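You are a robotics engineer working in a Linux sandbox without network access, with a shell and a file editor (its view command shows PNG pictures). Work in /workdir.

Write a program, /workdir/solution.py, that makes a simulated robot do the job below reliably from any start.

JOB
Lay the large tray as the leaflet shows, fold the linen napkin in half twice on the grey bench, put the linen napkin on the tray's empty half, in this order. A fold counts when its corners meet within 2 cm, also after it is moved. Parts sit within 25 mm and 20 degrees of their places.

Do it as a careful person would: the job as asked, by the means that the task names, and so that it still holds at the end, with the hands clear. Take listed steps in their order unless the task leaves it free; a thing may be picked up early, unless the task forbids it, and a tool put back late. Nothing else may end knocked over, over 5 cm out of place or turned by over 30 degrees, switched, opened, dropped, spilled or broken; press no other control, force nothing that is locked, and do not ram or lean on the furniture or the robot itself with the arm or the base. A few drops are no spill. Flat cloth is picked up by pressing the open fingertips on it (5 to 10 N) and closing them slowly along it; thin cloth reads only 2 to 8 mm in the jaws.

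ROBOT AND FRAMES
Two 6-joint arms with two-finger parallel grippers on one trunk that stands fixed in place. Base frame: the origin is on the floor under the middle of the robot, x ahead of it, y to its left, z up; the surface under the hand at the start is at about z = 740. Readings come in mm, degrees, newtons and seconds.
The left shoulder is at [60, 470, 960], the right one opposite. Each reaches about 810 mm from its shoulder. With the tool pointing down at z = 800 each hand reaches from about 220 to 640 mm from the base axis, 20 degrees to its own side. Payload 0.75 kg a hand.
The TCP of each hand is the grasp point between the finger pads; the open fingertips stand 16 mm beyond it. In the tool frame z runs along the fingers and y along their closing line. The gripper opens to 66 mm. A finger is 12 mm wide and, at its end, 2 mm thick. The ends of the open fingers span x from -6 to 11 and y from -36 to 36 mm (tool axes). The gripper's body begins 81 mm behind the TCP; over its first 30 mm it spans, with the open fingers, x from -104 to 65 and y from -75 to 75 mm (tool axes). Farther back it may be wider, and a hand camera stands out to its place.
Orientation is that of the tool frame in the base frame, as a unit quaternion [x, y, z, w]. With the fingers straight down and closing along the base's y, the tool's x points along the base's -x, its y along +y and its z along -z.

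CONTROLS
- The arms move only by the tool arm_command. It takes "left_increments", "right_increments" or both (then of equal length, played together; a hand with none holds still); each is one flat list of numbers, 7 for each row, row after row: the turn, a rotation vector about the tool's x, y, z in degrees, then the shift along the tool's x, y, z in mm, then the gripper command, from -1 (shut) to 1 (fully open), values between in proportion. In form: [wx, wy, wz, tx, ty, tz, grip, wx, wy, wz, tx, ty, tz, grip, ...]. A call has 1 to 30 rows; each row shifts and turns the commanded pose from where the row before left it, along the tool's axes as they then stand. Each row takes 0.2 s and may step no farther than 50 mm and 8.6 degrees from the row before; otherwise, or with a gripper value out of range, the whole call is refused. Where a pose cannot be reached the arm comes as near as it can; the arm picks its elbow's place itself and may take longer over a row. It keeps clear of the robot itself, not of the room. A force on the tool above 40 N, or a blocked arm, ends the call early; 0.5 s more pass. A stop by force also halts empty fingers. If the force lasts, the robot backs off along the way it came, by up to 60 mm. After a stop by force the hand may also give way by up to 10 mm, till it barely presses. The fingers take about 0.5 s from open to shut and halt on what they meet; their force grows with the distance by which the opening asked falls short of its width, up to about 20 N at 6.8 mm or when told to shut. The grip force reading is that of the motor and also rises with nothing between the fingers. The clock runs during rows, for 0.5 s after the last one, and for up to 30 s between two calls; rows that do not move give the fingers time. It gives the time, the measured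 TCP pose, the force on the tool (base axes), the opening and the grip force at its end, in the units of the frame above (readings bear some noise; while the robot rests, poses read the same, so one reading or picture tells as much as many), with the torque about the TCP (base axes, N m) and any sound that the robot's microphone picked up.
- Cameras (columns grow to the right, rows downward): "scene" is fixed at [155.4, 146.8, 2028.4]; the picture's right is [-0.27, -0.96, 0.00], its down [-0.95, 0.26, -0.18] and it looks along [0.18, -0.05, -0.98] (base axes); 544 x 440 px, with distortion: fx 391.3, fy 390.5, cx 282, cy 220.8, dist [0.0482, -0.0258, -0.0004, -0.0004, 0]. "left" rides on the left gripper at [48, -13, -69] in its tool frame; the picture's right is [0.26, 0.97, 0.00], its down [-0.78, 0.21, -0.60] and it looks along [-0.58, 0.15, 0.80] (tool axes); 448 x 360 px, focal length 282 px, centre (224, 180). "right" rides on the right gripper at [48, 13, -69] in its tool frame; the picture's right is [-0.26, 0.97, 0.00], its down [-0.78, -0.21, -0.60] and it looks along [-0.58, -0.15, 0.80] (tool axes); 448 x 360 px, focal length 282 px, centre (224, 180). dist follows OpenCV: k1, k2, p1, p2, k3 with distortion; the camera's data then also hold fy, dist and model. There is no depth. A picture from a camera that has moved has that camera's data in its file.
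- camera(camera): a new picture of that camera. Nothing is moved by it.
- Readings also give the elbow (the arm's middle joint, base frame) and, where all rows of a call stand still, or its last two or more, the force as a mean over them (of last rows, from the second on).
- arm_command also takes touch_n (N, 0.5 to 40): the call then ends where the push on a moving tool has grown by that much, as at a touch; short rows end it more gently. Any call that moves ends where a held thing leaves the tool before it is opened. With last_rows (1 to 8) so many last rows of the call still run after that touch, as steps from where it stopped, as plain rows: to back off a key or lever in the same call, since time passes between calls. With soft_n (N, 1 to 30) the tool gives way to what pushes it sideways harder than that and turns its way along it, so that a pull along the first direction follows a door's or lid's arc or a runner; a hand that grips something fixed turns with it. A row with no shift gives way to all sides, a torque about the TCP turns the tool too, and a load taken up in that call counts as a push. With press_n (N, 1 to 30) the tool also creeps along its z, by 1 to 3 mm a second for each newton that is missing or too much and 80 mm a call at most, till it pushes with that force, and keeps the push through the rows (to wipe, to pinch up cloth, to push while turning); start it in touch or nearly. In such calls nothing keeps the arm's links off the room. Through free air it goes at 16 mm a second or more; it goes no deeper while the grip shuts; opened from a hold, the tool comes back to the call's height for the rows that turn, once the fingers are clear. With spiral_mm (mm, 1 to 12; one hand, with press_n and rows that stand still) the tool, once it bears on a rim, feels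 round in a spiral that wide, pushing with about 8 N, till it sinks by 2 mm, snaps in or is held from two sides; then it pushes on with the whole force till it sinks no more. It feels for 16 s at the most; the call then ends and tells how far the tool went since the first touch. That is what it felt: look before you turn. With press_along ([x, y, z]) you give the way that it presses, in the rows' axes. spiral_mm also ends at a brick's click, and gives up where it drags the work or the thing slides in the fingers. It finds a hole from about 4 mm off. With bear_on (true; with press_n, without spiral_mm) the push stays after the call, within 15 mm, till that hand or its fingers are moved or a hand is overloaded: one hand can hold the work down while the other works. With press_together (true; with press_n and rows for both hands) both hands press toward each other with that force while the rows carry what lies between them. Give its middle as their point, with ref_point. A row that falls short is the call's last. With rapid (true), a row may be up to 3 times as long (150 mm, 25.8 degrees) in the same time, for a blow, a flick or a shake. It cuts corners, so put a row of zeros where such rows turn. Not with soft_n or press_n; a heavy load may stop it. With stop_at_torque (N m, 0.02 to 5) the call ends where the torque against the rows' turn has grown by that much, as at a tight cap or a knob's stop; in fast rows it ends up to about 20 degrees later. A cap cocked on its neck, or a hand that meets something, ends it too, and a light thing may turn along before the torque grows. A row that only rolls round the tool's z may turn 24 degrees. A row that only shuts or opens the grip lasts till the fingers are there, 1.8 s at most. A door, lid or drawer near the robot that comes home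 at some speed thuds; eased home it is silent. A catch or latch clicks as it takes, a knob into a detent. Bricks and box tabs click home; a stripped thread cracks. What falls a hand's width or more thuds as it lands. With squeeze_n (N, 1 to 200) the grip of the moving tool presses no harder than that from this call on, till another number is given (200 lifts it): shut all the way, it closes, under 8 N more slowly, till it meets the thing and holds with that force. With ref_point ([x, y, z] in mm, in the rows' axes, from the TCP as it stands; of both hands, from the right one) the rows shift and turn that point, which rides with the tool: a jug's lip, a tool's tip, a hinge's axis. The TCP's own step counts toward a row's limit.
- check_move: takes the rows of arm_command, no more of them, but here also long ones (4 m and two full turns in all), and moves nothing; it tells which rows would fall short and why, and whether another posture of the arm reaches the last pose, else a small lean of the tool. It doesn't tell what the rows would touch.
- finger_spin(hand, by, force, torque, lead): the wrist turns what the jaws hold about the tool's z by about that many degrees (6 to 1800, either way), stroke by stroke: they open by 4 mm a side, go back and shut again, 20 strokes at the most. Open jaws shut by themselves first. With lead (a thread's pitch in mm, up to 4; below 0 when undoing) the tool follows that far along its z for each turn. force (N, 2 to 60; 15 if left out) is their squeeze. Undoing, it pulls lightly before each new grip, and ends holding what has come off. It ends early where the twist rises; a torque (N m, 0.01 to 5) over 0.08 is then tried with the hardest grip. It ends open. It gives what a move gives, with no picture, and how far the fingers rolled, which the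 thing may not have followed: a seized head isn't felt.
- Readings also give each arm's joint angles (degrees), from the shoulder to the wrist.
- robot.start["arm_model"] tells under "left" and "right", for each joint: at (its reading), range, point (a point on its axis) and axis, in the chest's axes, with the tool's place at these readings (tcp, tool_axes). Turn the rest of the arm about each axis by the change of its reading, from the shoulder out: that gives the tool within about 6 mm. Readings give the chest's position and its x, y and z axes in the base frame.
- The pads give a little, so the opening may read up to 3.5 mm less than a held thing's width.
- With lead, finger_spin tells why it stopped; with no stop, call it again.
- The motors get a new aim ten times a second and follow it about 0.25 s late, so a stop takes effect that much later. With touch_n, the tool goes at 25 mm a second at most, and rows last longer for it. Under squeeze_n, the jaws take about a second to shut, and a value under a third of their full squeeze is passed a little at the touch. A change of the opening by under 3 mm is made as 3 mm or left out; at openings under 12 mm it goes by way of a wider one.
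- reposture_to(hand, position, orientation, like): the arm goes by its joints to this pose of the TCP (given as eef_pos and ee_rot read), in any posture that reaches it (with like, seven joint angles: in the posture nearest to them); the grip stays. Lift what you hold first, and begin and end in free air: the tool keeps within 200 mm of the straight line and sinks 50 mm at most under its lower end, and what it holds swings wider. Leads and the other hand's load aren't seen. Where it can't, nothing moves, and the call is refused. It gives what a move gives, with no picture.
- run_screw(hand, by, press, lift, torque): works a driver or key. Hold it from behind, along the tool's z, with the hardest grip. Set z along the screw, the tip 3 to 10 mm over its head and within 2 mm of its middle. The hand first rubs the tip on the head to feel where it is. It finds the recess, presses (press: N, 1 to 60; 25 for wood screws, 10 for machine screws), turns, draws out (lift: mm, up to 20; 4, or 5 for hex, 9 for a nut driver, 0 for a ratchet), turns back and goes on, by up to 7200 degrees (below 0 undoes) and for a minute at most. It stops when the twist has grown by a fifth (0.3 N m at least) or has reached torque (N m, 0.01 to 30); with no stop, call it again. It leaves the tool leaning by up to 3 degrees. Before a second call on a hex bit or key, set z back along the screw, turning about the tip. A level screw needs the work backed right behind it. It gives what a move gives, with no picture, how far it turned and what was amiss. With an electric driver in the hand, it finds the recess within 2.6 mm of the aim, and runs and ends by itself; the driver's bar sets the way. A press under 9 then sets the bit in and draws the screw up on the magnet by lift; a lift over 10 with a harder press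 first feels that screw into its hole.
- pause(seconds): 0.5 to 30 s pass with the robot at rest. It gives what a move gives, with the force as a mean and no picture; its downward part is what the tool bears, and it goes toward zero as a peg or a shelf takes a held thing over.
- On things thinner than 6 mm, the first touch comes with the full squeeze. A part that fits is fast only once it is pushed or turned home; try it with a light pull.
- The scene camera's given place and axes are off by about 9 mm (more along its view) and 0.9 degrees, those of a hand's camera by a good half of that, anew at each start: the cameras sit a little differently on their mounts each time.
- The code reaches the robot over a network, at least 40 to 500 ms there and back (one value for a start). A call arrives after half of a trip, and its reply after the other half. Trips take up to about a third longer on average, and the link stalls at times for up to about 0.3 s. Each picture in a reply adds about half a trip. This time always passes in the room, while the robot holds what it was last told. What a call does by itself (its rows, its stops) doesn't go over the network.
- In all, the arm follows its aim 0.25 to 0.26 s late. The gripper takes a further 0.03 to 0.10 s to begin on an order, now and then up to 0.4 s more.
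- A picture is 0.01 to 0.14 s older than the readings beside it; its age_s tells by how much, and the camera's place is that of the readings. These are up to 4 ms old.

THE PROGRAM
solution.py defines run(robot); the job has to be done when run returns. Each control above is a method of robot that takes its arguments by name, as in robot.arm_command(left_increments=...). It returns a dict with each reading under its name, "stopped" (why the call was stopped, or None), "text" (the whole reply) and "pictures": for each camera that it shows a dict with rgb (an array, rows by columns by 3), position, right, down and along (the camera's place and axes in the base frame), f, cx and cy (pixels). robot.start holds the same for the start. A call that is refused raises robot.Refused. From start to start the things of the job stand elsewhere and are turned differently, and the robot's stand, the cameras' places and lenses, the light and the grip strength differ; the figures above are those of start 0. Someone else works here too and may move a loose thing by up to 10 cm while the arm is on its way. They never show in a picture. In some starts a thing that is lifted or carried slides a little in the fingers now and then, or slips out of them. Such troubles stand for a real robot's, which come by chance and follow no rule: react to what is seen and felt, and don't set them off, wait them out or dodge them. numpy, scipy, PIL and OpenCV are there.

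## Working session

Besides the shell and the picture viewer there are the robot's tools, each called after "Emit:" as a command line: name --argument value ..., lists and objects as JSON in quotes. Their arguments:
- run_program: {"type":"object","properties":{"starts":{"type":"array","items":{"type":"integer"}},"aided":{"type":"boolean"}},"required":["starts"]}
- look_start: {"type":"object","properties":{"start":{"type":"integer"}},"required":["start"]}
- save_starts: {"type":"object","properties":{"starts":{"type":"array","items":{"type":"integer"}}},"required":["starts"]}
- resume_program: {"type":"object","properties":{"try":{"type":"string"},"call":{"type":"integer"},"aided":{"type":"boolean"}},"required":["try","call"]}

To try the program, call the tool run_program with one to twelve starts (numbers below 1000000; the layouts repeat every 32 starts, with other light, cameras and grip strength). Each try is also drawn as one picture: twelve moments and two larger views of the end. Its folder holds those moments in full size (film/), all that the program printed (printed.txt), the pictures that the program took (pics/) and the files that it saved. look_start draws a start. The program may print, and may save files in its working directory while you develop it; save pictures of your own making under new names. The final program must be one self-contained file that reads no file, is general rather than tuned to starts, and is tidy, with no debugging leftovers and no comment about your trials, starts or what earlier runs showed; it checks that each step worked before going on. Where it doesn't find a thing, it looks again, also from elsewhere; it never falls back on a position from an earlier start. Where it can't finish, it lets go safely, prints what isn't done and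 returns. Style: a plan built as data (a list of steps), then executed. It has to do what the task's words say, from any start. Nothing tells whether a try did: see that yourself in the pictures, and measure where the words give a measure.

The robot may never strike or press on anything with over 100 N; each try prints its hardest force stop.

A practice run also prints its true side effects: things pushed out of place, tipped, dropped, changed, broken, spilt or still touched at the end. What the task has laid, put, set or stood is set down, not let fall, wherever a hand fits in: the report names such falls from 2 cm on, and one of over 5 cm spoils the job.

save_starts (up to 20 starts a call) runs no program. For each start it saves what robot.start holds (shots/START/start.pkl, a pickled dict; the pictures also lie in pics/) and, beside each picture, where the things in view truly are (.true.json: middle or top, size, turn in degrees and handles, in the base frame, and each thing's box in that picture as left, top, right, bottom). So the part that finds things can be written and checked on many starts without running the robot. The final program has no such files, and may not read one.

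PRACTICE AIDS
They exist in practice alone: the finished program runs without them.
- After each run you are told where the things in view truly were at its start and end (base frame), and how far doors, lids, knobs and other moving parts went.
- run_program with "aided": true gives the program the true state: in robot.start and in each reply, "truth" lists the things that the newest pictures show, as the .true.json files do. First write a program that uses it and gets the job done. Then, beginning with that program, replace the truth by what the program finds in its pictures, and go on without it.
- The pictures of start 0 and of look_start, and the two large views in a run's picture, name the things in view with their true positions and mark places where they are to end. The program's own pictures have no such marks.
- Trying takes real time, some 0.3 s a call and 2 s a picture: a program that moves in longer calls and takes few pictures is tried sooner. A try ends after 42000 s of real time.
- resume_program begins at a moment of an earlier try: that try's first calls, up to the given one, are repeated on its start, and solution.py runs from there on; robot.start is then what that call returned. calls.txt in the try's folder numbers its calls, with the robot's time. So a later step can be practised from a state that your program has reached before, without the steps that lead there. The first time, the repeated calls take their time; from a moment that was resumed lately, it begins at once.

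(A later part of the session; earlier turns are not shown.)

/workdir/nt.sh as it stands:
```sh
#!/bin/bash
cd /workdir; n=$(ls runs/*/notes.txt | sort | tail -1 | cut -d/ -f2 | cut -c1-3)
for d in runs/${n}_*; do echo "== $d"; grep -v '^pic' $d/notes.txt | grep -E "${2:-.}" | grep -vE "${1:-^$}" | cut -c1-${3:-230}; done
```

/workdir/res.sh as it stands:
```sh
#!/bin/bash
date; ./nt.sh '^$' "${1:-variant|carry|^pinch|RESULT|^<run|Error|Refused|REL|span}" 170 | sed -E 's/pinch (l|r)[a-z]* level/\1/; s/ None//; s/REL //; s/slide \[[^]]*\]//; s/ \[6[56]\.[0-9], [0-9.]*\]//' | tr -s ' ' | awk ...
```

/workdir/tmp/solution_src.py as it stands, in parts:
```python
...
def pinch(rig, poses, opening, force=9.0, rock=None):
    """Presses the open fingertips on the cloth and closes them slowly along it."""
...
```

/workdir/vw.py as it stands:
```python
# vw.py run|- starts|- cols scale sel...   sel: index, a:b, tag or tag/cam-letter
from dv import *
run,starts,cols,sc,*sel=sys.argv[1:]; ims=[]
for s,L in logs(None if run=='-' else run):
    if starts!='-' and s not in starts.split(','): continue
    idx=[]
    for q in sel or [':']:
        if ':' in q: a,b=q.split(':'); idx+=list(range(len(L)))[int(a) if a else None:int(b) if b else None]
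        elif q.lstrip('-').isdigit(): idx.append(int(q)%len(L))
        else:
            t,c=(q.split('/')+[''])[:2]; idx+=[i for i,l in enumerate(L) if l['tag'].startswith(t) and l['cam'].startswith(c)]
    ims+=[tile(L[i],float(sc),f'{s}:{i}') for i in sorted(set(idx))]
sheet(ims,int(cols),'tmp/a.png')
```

Emit:
run_program --starts '[0,1,5,32,33,37,64,65,43,96,97,101]' --aided true

```text
start 0: the program ran to its end; ended at 85 s after 49 calls; force stops 0; side effects: none; picture: runs/022_start0/film.png
truly, at the start (base frame, mm): green saucer middle [326.0, 265.0, 751.0], turned -85.0 degrees; green cup middle [639.0, 252.0, 771.0], turned 117.0 degrees; sugar sachet middle [566.0, -303.0, 781.0], turned -78.0 degrees; linen napkin middle [400.0, -50.0, 740.0], its own corners [[255.0, 85.0, 740.0], [265.0, -195.0, 740.0], [545.0, -185.0, 740.0], [535.0, 95.0, 740.0]], 100% lying open; grey bench top [560.0, -150.0, 740.0], turned -90.0 degrees; tray's empty half top [390.0, -332.0, 748.0], turned -90.0 degrees; microwave timer dial middle [550.0, 827.0, 1007.0], turned to 0.0 degrees (shut 0.0, open 300.0); large wooden tray middle [390.0, -415.0, 748.0], turned -90.0 degrees; sugar holder middle [566.0, -303.0, 752.0], turned -78.0 degrees; leaflet middle [737.0, -483.0, 873.0], turned -98.0 degrees
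truly, at the end (base frame, mm): green saucer middle [326.0, 265.0, 751.0], turned -85.0 degrees; green cup middle [639.0, 252.0, 771.0], turned 117.0 degrees; sugar sachet middle [566.0, -303.0, 781.0], turned -78.0 degrees; linen napkin middle [404.0, -116.0, 746.0], its own corners [[464.0, -59.0, 760.0], [407.0, -64.0, 748.0], [466.0, -45.0, 747.0], [460.0, -58.0, 760.0]], 19% lying open; grey bench top [560.0, -150.0, 740.0], turned -90.0 degrees; tray's empty half top [390.0, -332.0, 748.0], turned -90.0 degrees; large wooden tray middle [390.0, -415.0, 748.0], turned -90.0 degrees; sugar holder middle [566.0, -303.0, 752.0], turned -78.0 degrees
truly, parts that move: microwave timer dial turns from 0 (shut) to 300 (open) degrees: 0 at the start, 0 to 0 on the way, 0 at the end

start 1: the program ran to its end; ended at 72 s after 38 calls; force stops 0; side effects: none; picture: runs/022_start1/film.png
truly, at the start (base frame, mm): green saucer middle [337.0, 254.0, 751.0], turned -117.0 degrees; green cup middle [594.0, 213.0, 771.0], turned 32.0 degrees; sugar sachet middle [635.0, -357.0, 781.0], turned -95.0 degrees; linen napkin middle [450.0, -50.0, 740.0], its own corners [[305.0, 85.0, 740.0], [315.0, -195.0, 740.0], [595.0, -185.0, 740.0], [585.0, 95.0, 740.0]], 100% lying open; grey bench top [610.0, -150.0, 740.0], turned -90.0 degrees; tray's empty half top [440.0, -332.0, 748.0], turned -90.0 degrees; microwave timer dial middle [600.0, 827.0, 1007.0], turned to 0.0 degrees (shut 0.0, open 300.0); microwave power dial middle [600.0, 827.0, 1104.0], turned to 180.0 degrees (shut 0.0, open 180.0); large wooden tray middle [440.0, -415.0, 748.0], turned -90.0 degrees; sugar holder middle [635.0, -357.0, 752.0], turned -95.0 degrees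; leaflet middle [806.0, -377.0, 873.0], turned -96.0 degrees
truly, at the end (base frame, mm): green saucer middle [337.0, 254.0, 751.0], turned -117.0 degrees; green cup middle [594.0, 213.0, 771.0], turned 32.0 degrees; sugar sachet middle [635.0, -357.0, 781.0], turned -95.0 degrees; linen napkin middle [406.0, -140.0, 746.0], its own corners [[480.0, -89.0, 742.0], [477.0, -94.0, 741.0], [486.0, -102.0, 740.0], [479.0, -91.0, 742.0]], 21% lying open; grey bench top [610.0, -150.0, 740.0], turned -90.0 degrees; tray's empty half top [440.0, -332.0, 748.0], turned -90.0 degrees; large wooden tray middle [440.0, -415.0, 748.0], turned -90.0 degrees; sugar holder middle [635.0, -357.0, 752.0], turned -95.0 degrees
truly, parts that move: microwave timer dial turns from 0 (shut) to 300 (open) degrees: 0 at the start, 0 to 0 on the way, 0 at the end; microwave power dial turns from 0 (shut) to 180 (open) degrees: 180 at the start, 180 to 180 on the way, 180 at the end

start 5: the program ran to its end; ended at 83 s after 38 calls; force stops 0; side effects: none; picture: runs/022_start5/film.png
truly, at the start (base frame, mm): green saucer middle [366.0, 334.0, 751.0], turned 16.0 degrees; green cup middle [634.0, 200.0, 771.0], turned 46.0 degrees; sugar sachet middle [581.0, -113.0, 781.0], turned -66.0 degrees; linen napkin middle [400.0, 0.0, 740.0], its own corners [[255.0, 135.0, 740.0], [265.0, -145.0, 740.0], [545.0, -135.0, 740.0], [535.0, 145.0, 740.0]], 100% lying open; grey bench top [560.0, -100.0, 740.0], turned -90.0 degrees; tray's empty half top [390.0, -282.0, 748.0], turned -90.0 degrees; large wooden tray middle [390.0, -365.0, 748.0], turned -90.0 degrees; microwave timer dial middle [550.0, 877.0, 1007.0], turned to 0.0 degrees (shut 0.0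, open 300.0); sugar holder middle [581.0, -113.0, 752.0], turned -66.0 degrees
truly, at the end (base frame, mm): green saucer middle [366.0, 334.0, 751.0], turned 16.0 degrees; green cup middle [634.0, 200.0, 771.0], turned 46.0 degrees; sugar sachet middle [581.0, -113.0, 781.0], turned -66.0 degrees; linen napkin middle [410.0, -90.0, 746.0], its own corners [[457.0, -17.0, 741.0], [438.0, -27.0, 740.0], [481.0, -29.0, 740.0], [461.0, -20.0, 742.0]], 21% lying open; grey bench top [560.0, -100.0, 740.0], turned -90.0 degrees; tray's empty half top [390.0, -282.0, 748.0], turned -90.0 degrees; large wooden tray middle [390.0, -365.0, 748.0], turned -90.0 degrees; sugar holder middle [581.0, -113.0, 752.0], turned -66.0 degrees
truly, parts that move: microwave timer dial turns from 0 (shut) to 300 (open) degrees: 0 at the start, 0 to 0 on the way, 0 at the end

start 32: the program ran to its end; ended at 83 s after 49 calls; force stops 0; side effects: none; picture: runs/022_start32/film.png
truly, at the start (base frame, mm): green saucer middle [326.0, 265.0, 751.0], turned -85.0 degrees; green cup middle [639.0, 252.0, 771.0], turned 117.0 degrees; sugar sachet middle [566.0, -303.0, 781.0], turned -78.0 degrees; linen napkin middle [400.0, -50.0, 740.0], its own corners [[255.0, 85.0, 740.0], [265.0, -195.0, 740.0], [545.0, -185.0, 740.0], [535.0, 95.0, 740.0]], 100% lying open; grey bench top [560.0, -150.0, 740.0], turned -90.0 degrees; tray's empty half top [390.0, -332.0, 748.0], turned -90.0 degrees; microwave timer dial middle [550.0, 827.0, 1007.0], turned to 0.0 degrees (shut 0.0, open 300.0); large wooden tray middle [390.0, -415.0, 748.0], turned -90.0 degrees; microwave power dial middle [550.0, 827.0, 1104.0], turned to 180.0 degrees (shut 0.0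, open 180.0); sugar holder middle [566.0, -303.0, 752.0], turned -78.0 degrees; leaflet middle [737.0, -483.0, 873.0], turned -98.0 degrees
truly, at the end (base frame, mm): green saucer middle [326.0, 265.0, 751.0], turned -85.0 degrees; green cup middle [639.0, 252.0, 771.0], turned 117.0 degrees; sugar sachet middle [566.0, -303.0, 781.0], turned -78.0 degrees; linen napkin middle [417.0, -145.0, 746.0], its own corners [[464.0, -72.0, 761.0], [440.0, -82.0, 751.0], [481.0, -79.0, 740.0], [460.0, -75.0, 766.0]], 20% lying open; grey bench top [560.0, -150.0, 740.0], turned -90.0 degrees; tray's empty half top [390.0, -332.0, 748.0], turned -90.0 degrees; large wooden tray middle [390.0, -415.0, 748.0], turned -90.0 degrees; sugar holder middle [566.0, -303.0, 752.0], turned -78.0 degrees
truly, parts that move: microwave timer dial turns from 0 (shut) to 300 (open) degrees: 0 at the start, 0 to 0 on the way, 0 at the end; microwave power dial turns from 0 (shut) to 180 (open) degrees: 180 at the start, 180 to 180 on the way, 180 at the end

start 33: the program ran to its end; ended at 70 s after 38 calls; force stops 0; side effects: none; picture: runs/022_start33/film.png
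truly, at the start (base frame, mm): green saucer middle [337.0, 254.0, 751.0], turned -117.0 degrees; green cup middle [594.0, 213.0, 771.0], turned 32.0 degrees; sugar sachet middle [635.0, -357.0, 781.0], turned -95.0 degrees; linen napkin middle [450.0, -50.0, 740.0], its own corners [[305.0, 85.0, 740.0], [315.0, -195.0, 740.0], [595.0, -185.0, 740.0], [585.0, 95.0, 740.0]], 100% lying open; grey bench top [610.0, -150.0, 740.0], turned -90.0 degrees; tray's empty half top [440.0, -332.0, 748.0], turned -90.0 degrees; large wooden tray middle [440.0, -415.0, 748.0], turned -90.0 degrees; sugar holder middle [635.0, -357.0, 752.0], turned -95.0 degrees; leaflet middle [806.0, -377.0, 873.0], turned -96.0 degrees
truly, at the end (base frame, mm): green saucer middle [337.0, 254.0, 751.0], turned -117.0 degrees; green cup middle [594.0, 213.0, 771.0], turned 32.0 degrees; sugar sachet middle [635.0, -357.0, 781.0], turned -95.0 degrees; linen napkin middle [421.0, -130.0, 745.0], its own corners [[474.0, -54.0, 741.0], [463.0, -49.0, 742.0], [476.0, -61.0, 740.0], [462.0, -54.0, 742.0]], 21% lying open; grey bench top [610.0, -150.0, 740.0], turned -90.0 degrees; tray's empty half top [440.0, -332.0, 748.0], turned -90.0 degrees; large wooden tray middle [440.0, -415.0, 748.0], turned -90.0 degrees; sugar holder middle [635.0, -357.0, 752.0], turned -95.0 degrees

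start 37: the program ran to its end; ended at 73 s after 38 calls; force stops 0; side effects: none; picture: runs/022_start37/film.png
truly, at the start (base frame, mm): green saucer middle [366.0, 334.0, 751.0], turned 16.0 degrees; green cup middle [634.0, 200.0, 771.0], turned 46.0 degrees; sugar sachet middle [581.0, -113.0, 781.0], turned -66.0 degrees; linen napkin middle [400.0, 0.0, 740.0], its own corners [[255.0, 135.0, 740.0], [265.0, -145.0, 740.0], [545.0, -135.0, 740.0], [535.0, 145.0, 740.0]], 100% lying open; grey bench top [560.0, -100.0, 740.0], turned -90.0 degrees; tray's empty half top [390.0, -282.0, 748.0], turned -90.0 degrees; large wooden tray middle [390.0, -365.0, 748.0], turned -90.0 degrees; sugar holder middle [581.0, -113.0, 752.0], turned -66.0 degrees
truly, at the end (base frame, mm): green saucer middle [366.0, 334.0, 751.0], turned 16.0 degrees; green cup middle [634.0, 200.0, 771.0], turned 46.0 degrees; sugar sachet middle [581.0, -113.0, 781.0], turned -66.0 degrees; linen napkin middle [429.0, -65.0, 745.0], its own corners [[493.0, -8.0, 753.0], [477.0, 4.0, 741.0], [490.0, -1.0, 740.0], [497.0, -10.0, 753.0]], 22% lying open; grey bench top [560.0, -100.0, 740.0], turned -90.0 degrees; large wooden tray middle [390.0, -365.0, 748.0], turned -90.0 degrees; sugar holder middle [581.0, -113.0, 752.0], turned -66.0 degrees

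start 64: the program ran to its end; ended at 75 s after 38 calls; force stops 0; side effects: none; picture: runs/022_start64/film.png
truly, at the start (base frame, mm): green saucer middle [326.0, 265.0, 751.0], turned -85.0 degrees; green cup middle [639.0, 252.0, 771.0], turned 117.0 degrees; sugar sachet middle [566.0, -303.0, 781.0], turned -78.0 degrees; linen napkin middle [400.0, -50.0, 740.0], its own corners [[255.0, 85.0, 740.0], [265.0, -195.0, 740.0], [545.0, -185.0, 740.0], [535.0, 95.0, 740.0]], 100% lying open; grey bench top [560.0, -150.0, 740.0], turned -90.0 degrees; tray's empty half top [390.0, -332.0, 748.0], turned -90.0 degrees; microwave timer dial middle [550.0, 827.0, 1007.0], turned to 0.0 degrees (shut 0.0, open 300.0); large wooden tray middle [390.0, -415.0, 748.0], turned -90.0 degrees
truly, at the end (base frame, mm): green saucer middle [326.0, 265.0, 751.0], turned -85.0 degrees; green cup middle [639.0, 252.0, 771.0], turned 117.0 degrees; sugar sachet middle [566.0, -303.0, 781.0], turned -78.0 degrees; linen napkin middle [401.0, -140.0, 746.0], its own corners [[473.0, -90.0, 744.0], [472.0, -85.0, 744.0], [486.0, -99.0, 740.0], [466.0, -84.0, 743.0]], 21% lying open; grey bench top [560.0, -150.0, 740.0], turned -90.0 degrees; tray's empty half top [390.0, -332.0, 748.0], turned -90.0 degrees; large wooden tray middle [390.0, -415.0, 748.0], turned -90.0 degrees; sugar holder middle [566.0, -303.0, 752.0], turned -78.0 degrees
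truly, parts that move: microwave timer dial turns from 0 (shut) to 300 (open) degrees: 0 at the start, 0 to 0 on the way, 0 at the end

start 65: the program ran to its end; ended at 64 s after 38 calls; force stops 0; side effects: none; picture: runs/022_start65/film.png
truly, at the start (base frame, mm): green saucer middle [337.0, 254.0, 751.0], turned -117.0 degrees; green cup middle [594.0, 213.0, 771.0], turned 32.0 degrees; sugar sachet middle [635.0, -357.0, 781.0], turned -95.0 degrees; linen napkin middle [450.0, -50.0, 740.0], its own corners [[305.0, 85.0, 740.0], [315.0, -195.0, 740.0], [595.0, -185.0, 740.0], [585.0, 95.0, 740.0]], 100% lying open; grey bench top [610.0, -150.0, 740.0], turned -90.0 degrees; tray's empty half top [440.0, -332.0, 748.0], turned -90.0 degrees; large wooden tray middle [440.0, -415.0, 748.0], turned -90.0 degrees; sugar holder middle [635.0, -357.0, 752.0], turned -95.0 degrees
truly, at the end (base frame, mm): green saucer middle [337.0, 254.0, 751.0], turned -117.0 degrees; green cup middle [594.0, 213.0, 771.0], turned 32.0 degrees; sugar sachet middle [635.0, -357.0, 781.0], turned -95.0 degrees; linen napkin middle [401.0, -143.0, 746.0], its own corners [[487.0, -109.0, 748.0], [463.0, -78.0, 743.0], [475.0, -92.0, 744.0], [481.0, -95.0, 746.0]], 22% lying open; grey bench top [610.0, -150.0, 740.0], turned -90.0 degrees; tray's empty half top [440.0, -332.0, 748.0], turned -90.0 degrees; large wooden tray middle [440.0, -415.0, 748.0], turned -90.0 degrees; sugar holder middle [635.0, -357.0, 752.0], turned -95.0 degrees

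start 43: the program ran to its end; ended at 71 s after 38 calls; force stops 0; side effects: none; picture: runs/022_start43/film.png
truly, at the start (base frame, mm): green saucer middle [400.0, 396.0, 751.0], turned -84.0 degrees; green cup middle [582.0, 274.0, 771.0], turned -81.0 degrees; sugar sachet middle [566.0, -218.0, 781.0], turned -94.0 degrees; linen napkin middle [386.0, 16.0, 740.0], its own corners [[239.0, 148.0, 740.0], [254.0, -131.0, 740.0], [533.0, -116.0, 740.0], [518.0, 163.0, 740.0]], 100% lying open; grey bench top [560.0, -100.0, 740.0], turned -90.0 degrees; tray's empty half top [390.0, -282.0, 748.0], turned -90.0 degrees; sugar holder middle [566.0, -218.0, 752.0], turned -94.0 degrees; large wooden tray middle [390.0, -365.0, 748.0], turned -90.0 degrees; leaflet middle [733.0, -239.0, 873.0], turned -95.0 degrees
truly, at the end (base frame, mm): green saucer middle [400.0, 396.0, 751.0], turned -84.0 degrees; green cup middle [582.0, 274.0, 771.0], turned -81.0 degrees; sugar sachet middle [566.0, -218.0, 781.0], turned -94.0 degrees; linen napkin middle [416.0, -70.0, 745.0], its own corners [[479.0, -9.0, 744.0], [454.0, -2.0, 744.0], [484.0, -3.0, 740.0], [487.0, -14.0, 744.0]], 21% lying open; grey bench top [560.0, -100.0, 740.0], turned -90.0 degrees; tray's empty half top [390.0, -282.0, 748.0], turned -90.0 degrees; large wooden tray middle [390.0, -365.0, 748.0], turned -90.0 degrees; sugar holder middle [566.0, -218.0, 752.0], turned -94.0 degrees; leaflet middle [733.0, -239.0, 873.0], turned -95.0 degrees

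start 96: the program ran to its end; ended at 111 s after 49 calls; force stops 0; side effects: none; picture: runs/022_start96/film.png
truly, at the start (base frame, mm): green saucer middle [326.0, 265.0, 751.0], turned -85.0 degrees; green cup middle [639.0, 252.0, 771.0], turned 117.0 degrees; sugar sachet middle [566.0, -303.0, 781.0], turned -78.0 degrees; linen napkin middle [400.0, -50.0, 740.0], its own corners [[255.0, 85.0, 740.0], [265.0, -195.0, 740.0], [545.0, -185.0, 740.0], [535.0, 95.0, 740.0]], 100% lying open; grey bench top [560.0, -150.0, 740.0], turned -90.0 degrees; tray's empty half top [390.0, -332.0, 748.0], turned -90.0 degrees; large wooden tray middle [390.0, -415.0, 748.0], turned -90.0 degrees; sugar holder middle [566.0, -303.0, 752.0], turned -78.0 degrees
truly, at the end (base frame, mm): green saucer middle [326.0, 265.0, 751.0], turned -85.0 degrees; green cup middle [639.0, 252.0, 771.0], turned 117.0 degrees; sugar sachet middle [566.0, -303.0, 781.0], turned -78.0 degrees; linen napkin middle [414.0, -148.0, 745.0], its own corners [[472.0, -80.0, 740.0], [462.0, -80.0, 740.0], [489.0, -98.0, 740.0], [469.0, -70.0, 742.0]], 22% lying open; grey bench top [560.0, -150.0, 740.0], turned -90.0 degrees; tray's empty half top [390.0, -332.0, 748.0], turned -90.0 degrees; large wooden tray middle [390.0, -415.0, 748.0], turned -90.0 degrees; sugar holder middle [566.0, -303.0, 752.0], turned -78.0 degrees

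start 97: the program ran to its end; ended at 77 s after 49 calls; force stops 0; side effects: none; picture: runs/022_start97/film.png
truly, at the start (base frame, mm): green saucer middle [337.0, 254.0, 751.0], turned -117.0 degrees; green cup middle [594.0, 213.0, 771.0], turned 32.0 degrees; sugar sachet middle [635.0, -357.0, 781.0], turned -95.0 degrees; linen napkin middle [450.0, -50.0, 740.0], its own corners [[305.0, 85.0, 740.0], [315.0, -195.0, 740.0], [595.0, -185.0, 740.0], [585.0, 95.0, 740.0]], 100% lying open; grey bench top [610.0, -150.0, 740.0], turned -90.0 degrees; tray's empty half top [440.0, -332.0, 748.0], turned -90.0 degrees
truly, at the end (base frame, mm): green saucer middle [337.0, 254.0, 751.0], turned -117.0 degrees; green cup middle [594.0, 213.0, 771.0], turned 32.0 degrees; sugar sachet middle [635.0, -357.0, 781.0], turned -95.0 degrees; linen napkin middle [427.0, -115.0, 745.0], its own corners [[478.0, -38.0, 741.0], [472.0, -37.0, 741.0], [496.0, -55.0, 740.0], [466.0, -39.0, 741.0]], 21% lying open; grey bench top [610.0, -150.0, 740.0], turned -90.0 degrees; tray's empty half top [440.0, -332.0, 748.0], turned -90.0 degrees; large wooden tray middle [440.0, -415.0, 748.0], turned -90.0 degrees; sugar holder middle [635.0, -357.0, 752.0], turned -95.0 degrees

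start 101: the program ran to its end; ended at 78 s after 38 calls; force stops 0; side effects: none; picture: runs/022_start101/film.png
truly, at the start (base frame, mm): green saucer middle [366.0, 333.0, 751.0], turned 16.0 degrees; green cup middle [634.0, 200.0, 771.0], turned 46.0 degrees; sugar sachet middle [580.0, -113.0, 781.0], turned -66.0 degrees; linen napkin middle [400.0, 0.0, 740.0], its own corners [[255.0, 135.0, 740.0], [265.0, -145.0, 740.0], [545.0, -135.0, 740.0], [535.0, 145.0, 740.0]], 100% lying open; grey bench top [560.0, -100.0, 740.0], turned -90.0 degrees; tray's empty half top [390.0, -282.0, 748.0], turned -90.0 degrees; microwave timer dial middle [550.0, 876.0, 1007.0], turned to 0.0 degrees (shut 0.0, open 300.0); sugar holder middle [580.0, -113.0, 752.0], turned -66.0 degrees; large wooden tray middle [390.0, -365.0, 748.0], turned -90.0 degrees
truly, at the end (base frame, mm): green saucer middle [366.0, 333.0, 751.0], turned 16.0 degrees; green cup middle [634.0, 200.0, 771.0], turned 46.0 degrees; sugar sachet middle [580.0, -113.0, 781.0], turned -66.0 degrees; linen napkin middle [417.0, -64.0, 746.0], its own corners [[439.0, 81.0, 740.0], [425.0, -172.0, 740.0], [490.0, -200.0, 740.0], [465.0, 77.0, 746.0]], 38% lying open; grey bench top [560.0, -100.0, 740.0], turned -90.0 degrees; tray's empty half top [390.0, -282.0, 748.0], turned -90.0 degrees; large wooden tray middle [390.0, -365.0, 748.0], turned -90.0 degrees; sugar holder middle [580.0, -113.0, 752.0], turned -66.0 degrees
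truly, parts that move: microwave timer dial turns from 0 (shut) to 300 (open) degrees: 0 at the start, 0 to 0 on the way, 0 at the end
```

```bash
cd /workdir; ./res.sh; python3 vw.py - - 6 0.6 1hang 1end/r 2end/r
```

```text
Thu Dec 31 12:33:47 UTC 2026

runs/022_start0: variant 30 1 0 | 42 25; l -0.39 w 0.0; r -0.09 w 0.0; undone [256.2 280.3 253.2 280.1]; l 0.32 w 1.9; r 0.32 w 1.9; span 238.39 [1.9, 1.9]; RESULT1 [0. 1.] [-45. 21.] 0.38; r -0.54 w 2.2;
  pinched spread 220 back [-113 -98 106 107] side [58 6 57 54] down [-3 1 1 0] 0.3
  hang spread 58 back [ 8 19 22 29] side [60 6 58 55] down [108 91 89 86] 0.07
  end spread 62 back [115 96 101 102] side [56 -3 54 50] down [ -7 -8 -20 -20] 0.19
runs/022_start1: variant 36 1 0 | 42 15; l -0.08 w 1.7; r 0.18 w 1.7; span 238.81 [1.7, 1.7]; RESULT1 [0. 1.] [-1. 0.] 0.43; r 0.03 w 2.0;
  pinched spread 200 back [-95 -94 105 104] side [65 68 56 58] down [ 1 -6 0 1] 0.34
  hang spread 52 back [ 1 -27 25 23] side [56 51 55 54] down [93 91 90 96] 0.07
  end spread 14 back [66 58 69 71] side [67 76 69 70] down [-1 0 -2 -2] 0.21
runs/022_start101: variant 42 4 -6 | 82 15; l -0.29 w 1.8; r -0.1 w 1.5; span 245.99 [1.8, 1.5]; RESULT1 [-25. 5.] [-67. 24.] 0.39; r -0.06 w 2.9;
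  pinched spread 286 back [-149 -117 129 136] side [102 40 108 84] down [ 1 -2 -6 1] 0.39
  hang spread 287 back [-259 -234 18 23] side [85 19 59 34] down [118 115 112 118] 0.39
  end spread 286 back [-90 -62 187 191] side [80 15 55 29] down [ 0 0 -6 0] 0.38
runs/022_start32: variant 36 4 0 | 62 15; l 0.02 w 0.0; r -0.17 w 1.9; undone [244.1 280. 251.1 279.2]; l -0.45 w 1.9; r -0.61 w 1.9; span 243.53 [1.9, 1.9]; RESULT1 [3. 0.] [-29. 11.] 0.4; r -0.2 w 1.9;
  pinched spread 229 back [-109 -103 120 119] side [73 37 55 61] down [-15 1 -6 1] 0.31
  hang spread 43 back [-20 7 21 10] side [74 42 62 62] down [100 96 98 104] 0.06
  end spread 43 back [81 78 85 88] side [71 30 50 54] down [ 0 -11 -26 -21] 0.2
runs/022_start33: variant 42 4 0 | 82 25; l -0.17 w 1.6; r -0.21 w 1.6; span 243.62 [1.6, 1.6]; RESULT1 [-11. 5.] [-2. 5.] 0.43; r -0.3 w 2.0;
  pinched spread 249 back [-116 -112 123 131] side [73 72 67 43] down [1 0 1 0] 0.35
  hang spread 29 back [12 1 29 30] side [59 65 72 64] down [116 107 103 104] 0.08
  end spread 18 back [111 99 106 106] side [53 66 64 52] down [-2 0 -1 -2] 0.21
runs/022_start37: variant 30 4 0 | 82 15; l -0.7 w 1.7; r -0.44 w 1.7; span 243.98 [1.7, 1.7]; RESULT1 [4. 1.] [-10. 0.] 0.44; r -0.61 w 2.0;
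  pinched spread 243 back [-123 -126 114 116] side [60 67 79 82] down [1 0 1 0] 0.36
  hang spread 60 back [-37 -46 0 9] side [43 58 67 77] down [118 118 106 102] 0.08
  end spread 27 back [114 109 102 100] side [67 80 83 87] down [ -1 0 -13 -13] 0.22
runs/022_start43: variant 36 1 -6 | 62 25; l 0.05 w 1.7; r 0.11 w 1.7; span 236.73 [1.7, 1.7]; RESULT1 [-9. 3.] [-25. 5.] 0.43; r 0.04 w 2.0;
  pinched spread 216 back [-110 -106 106 105] side [70 43 83 78] down [1 1 0 1] 0.33
  hang spread 56 back [-18 8 30 25] side [71 49 82 72] down [105 102 79 88] 0.07
  end spread 35 back [107 108 96 101] side [74 44 77 69] down [ 0 -4 -4 -4] 0.21
runs/022_start5: variant 42 1 0 | 62 25; l -0.66 w 1.8; r -0.03 w 1.3; span 238.85 [1.8, 1.3]; RESULT1 [-2. 3.] [16. 3.] 0.43; r -0.14 w 2.0;
  pinched spread 234 back [-110 -107 122 125] side [61 77 62 61] down [-2 0 1 0] 0.33
  hang spread 63 back [-12 -22 8 36] side [29 74 49 51] down [118 104 109 95] 0.08
  end spread 43 back [83 81 93 90] side [28 71 47 51] down [ 0 0 -1 -2] 0.21
runs/022_start64: variant 42 1 -6 | 42 25; l -0.12 w 1.8; r 0.15 w 2.0; span 237.71 [1.8, 2.0]; RESULT1 [-4. 1.] [0. 1.] 0.42; r 0.06 w 2.0;
  pinched spread 197 back [-88 -88 101 109] side [70 70 65 59] down [ 1 -3 1 0] 0.33
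  hang spread 69 back [-11 -39 15 29] side [66 69 64 57] down [90 80 84 87] 0.09
  end spread 25 back [75 61 70 76] side [62 76 63 56] down [-4 0 -4 -3] 0.21
runs/022_start65: variant 30 1 -6 | 42 15; l -0.05 w 1.5; r -0.17 w 1.5; span 238.18 [1.5, 1.5]; RESULT1 [-1. 1.] [1. 2.] 0.42; r 0.01 w 2.0;
  pinched spread 201 back [-95 -92 90 106] side [71 74 68 58] down [ 1 -3 1 1] 0.35
  hang spread 57 back [ -2 -16 36 37] side [58 66 70 65] down [100 90 67 80] 0.09
  end spread 40 back [82 68 51 65] side [53 65 77 71] down [-3 -4 -8 -6] 0.22
runs/022_start96: variant 30 4 -6 | 62 15; l -0.25 w 2.2; r -0.13 w 0.0; undone [263.9 279.6 252.8 280.6]; l -0.12 w 1.8; r -0.24 w 1.4; span 244.56 [1.8, 1.4]; RESULT1 [0. 8.] [18. 10.] 0.43; r 0.37 w 1.8;
  pinched spread 227 back [-104 -96 111 122] side [57 78 73 70] down [1 1 1 0] 0.32
  hang spread 45 back [ -3 -21 15 20] side [54 74 60 62] down [102 89 99 104] 0.06
  end spread 34 back [80 62 80 90] side [52 79 62 59] down [ 0 0 0 -2] 0.22
runs/022_start97: variant 36 4 -6 | 82 25; l -0.41 w 1.6; r -0.53 w 0.0; undone [253.2 279.7 253.4 280.5]; l -0.12 w 1.8; r -0.76 w 1.6; span 243.9 [1.8, 1.6]; RESULT1 [-12. 4.] [4. 3.] 0.42; r -0.11 w 1.8;
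  pinched spread 244 back [-113 -110 128 130] side [78 82 68 53] down [ 1 -2 1 0] 0.33
  hang spread 26 back [18 -2 15 18] side [58 73 64 58] down [114 107 114 111] 0.07
  end spread 34 back [123 105 122 121] side [62 86 68 56] down [-1 0 -1 -1] 0.21
```

View /workdir/tmp/a.png

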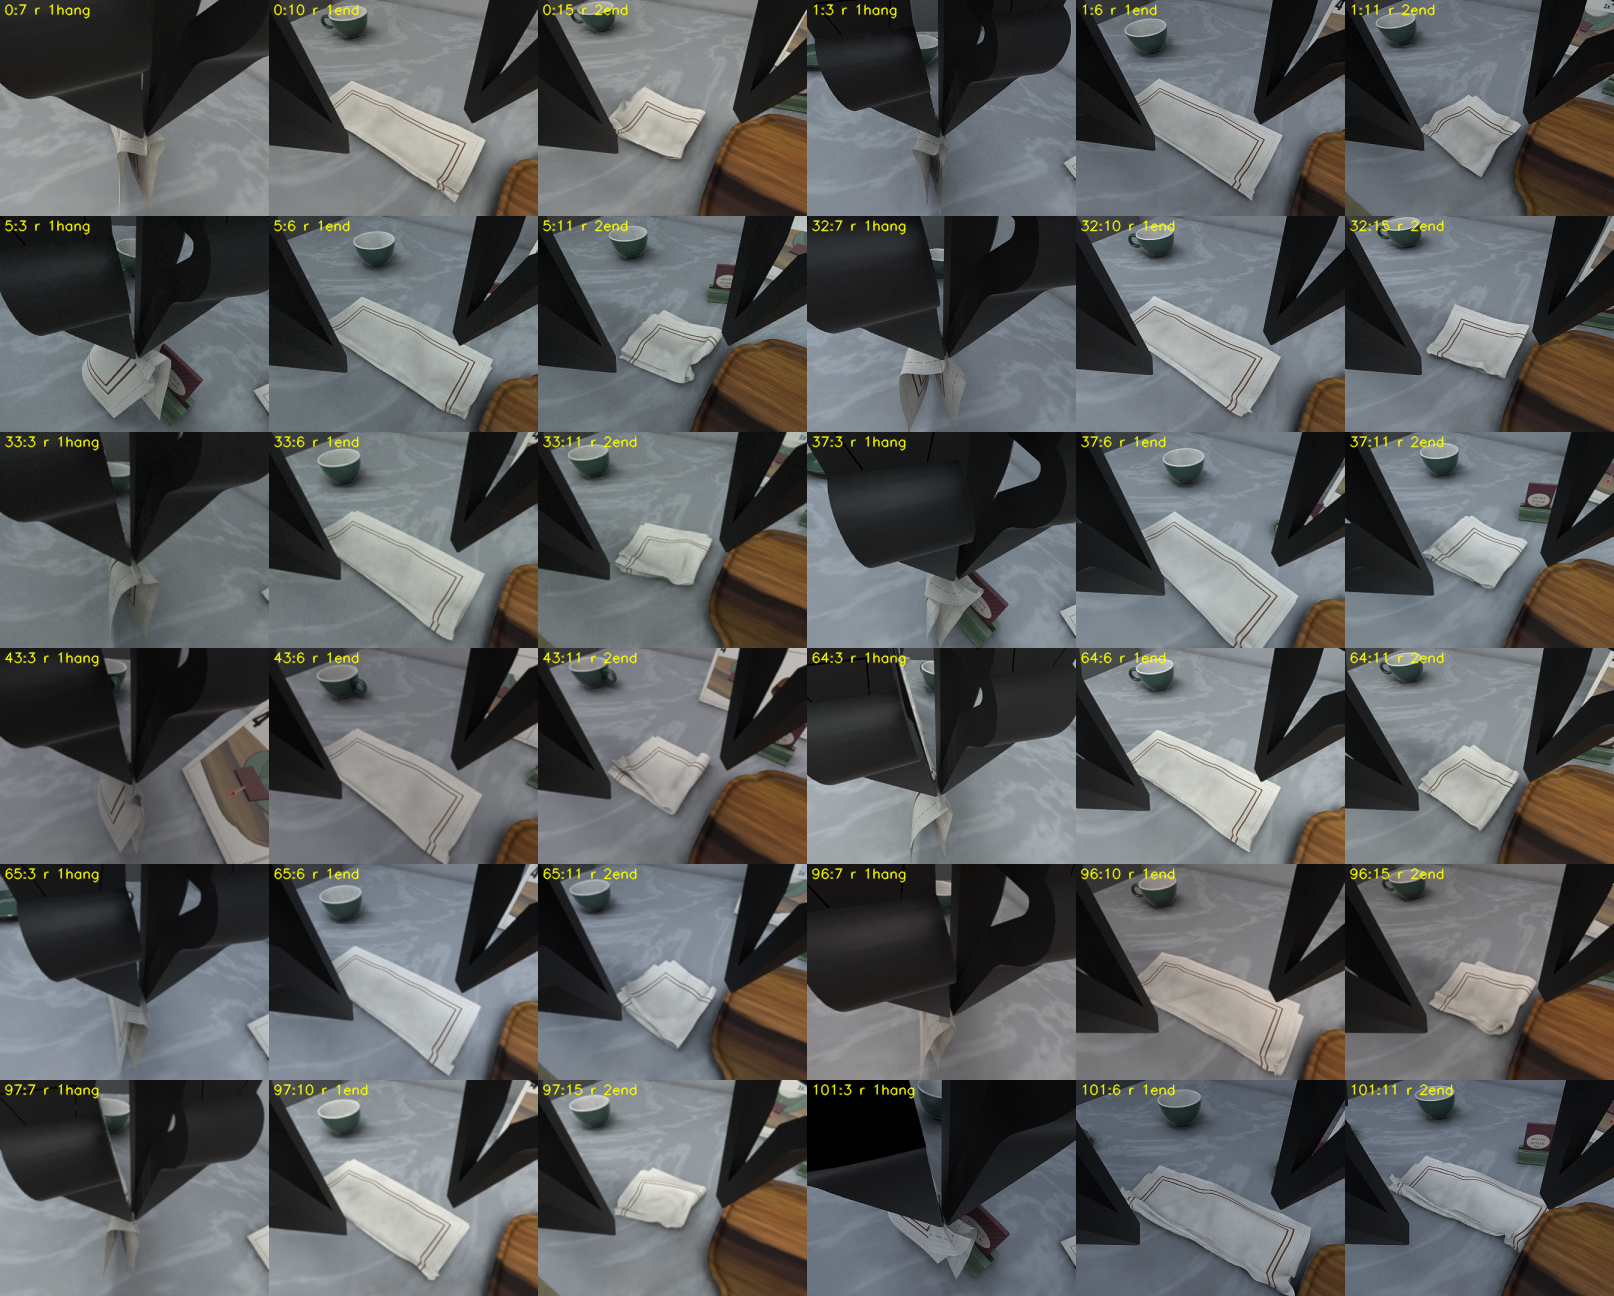

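```bash
cd /workdir
grep -h solo runs/021_start{101,43,9,41,5,37}/notes.txt | tr '\n' ';'; echo; ls -d runs/010*; grep -v '^pic' $(ls -d runs/010* | head -1)/notes.txt | cut -c1-160 | head -20; python3 vw.py 010 - 6 0.6 -5:
```

```text
solo left 6.0 -9.23;solo right 12.0 6.57;solo left 6.0 -9.11;solo right 12.0 7.01;solo left 6.0 -8.96;solo right 12.0 15.76;solo left 42.0 -4.04;solo right 12.0 15.89;solo left 6.0 2.17;solo right 12.0 6.58;solo left 6.0 3.63;solo right 12.0 6.45;
runs/010_start1
runs/010_start129
runs/010_start161
runs/010_start33
runs/010_start65
runs/010_start97
  napkin  [[305, 85, 740], [315, -195, 740], [595, -185, 740], [585, 95, 740]] 740.0 1.0
variant 0 left pitch 18
variant 0 right pitch 6
above left [-0.5 -0.4  3. ] [0.2 0.3 0. ]
above right [0.9 1.8 6.6] [-0.  -0.4 -0. ]
press left [ 2.1 -1.1  0.3] [-0.3 -0.6 -0.3] [ 1.6 -0.9  7.9]
shut left [ 2.7 -4.2  0.3] [-0.4 -1.  -0.2] [-5.1  3.3  9.8] 1.7
press right [ 0.4  0.7 -0.2] [ 0.1 -0.2  0. ] [-2.4 -1.1  8.9]
shut right [ 0.5  3.8 -0.1] [-0.  -0.6 -0.1] [-5.6 -2.2  9.5] 1.4
  napkin pinched [[341, 87, 740], [349, -193, 740], [583, -173, 740], [575, 82, 741]] 756.0 0.85
fold 0.15 [(array([ -6.8,   0.9, -18.3]), 1.7), (array([ -7. ,  -0.2, -15.5]), 1.4)]
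fold 0.5 [(array([1. , 1.8, 0.4]), 1.7), (array([ 2.2, -1.5,  1.7]), 1.4)]
  napkin  [[331, 91, 740], [322, -189, 740], [487, -184, 817], [480, 71, 813]] 826.0 0.57
fold 0.75 [(array([ 1.4, -0. ,  0.9]), 1.7), (array([ 0.2, -0.2,  1.7]), 1.4)]
fold 0.94 [(array([ 0.7,  1.3, -0.8]), 1.7), (array([ 2.2, -0.1,  2.5]), 1.4)]
fold 1 [(array([ 0.2, -0.8,  1.9]), 1.7), (array([ 0.6, -0.8,  0.9]), 1.4)]
  napkin  [[306, 88, 740], [326, -191, 740], [395, -174, 747], [385, 58, 743]] 758.0 0.5
  napkin end [[301, 95, 740], [326, -183, 740], [378, -160, 757], [388, 66, 747]] 758.0 0.49
RESULT [ 87. -29.   7.] [52. 23. 17.]
```

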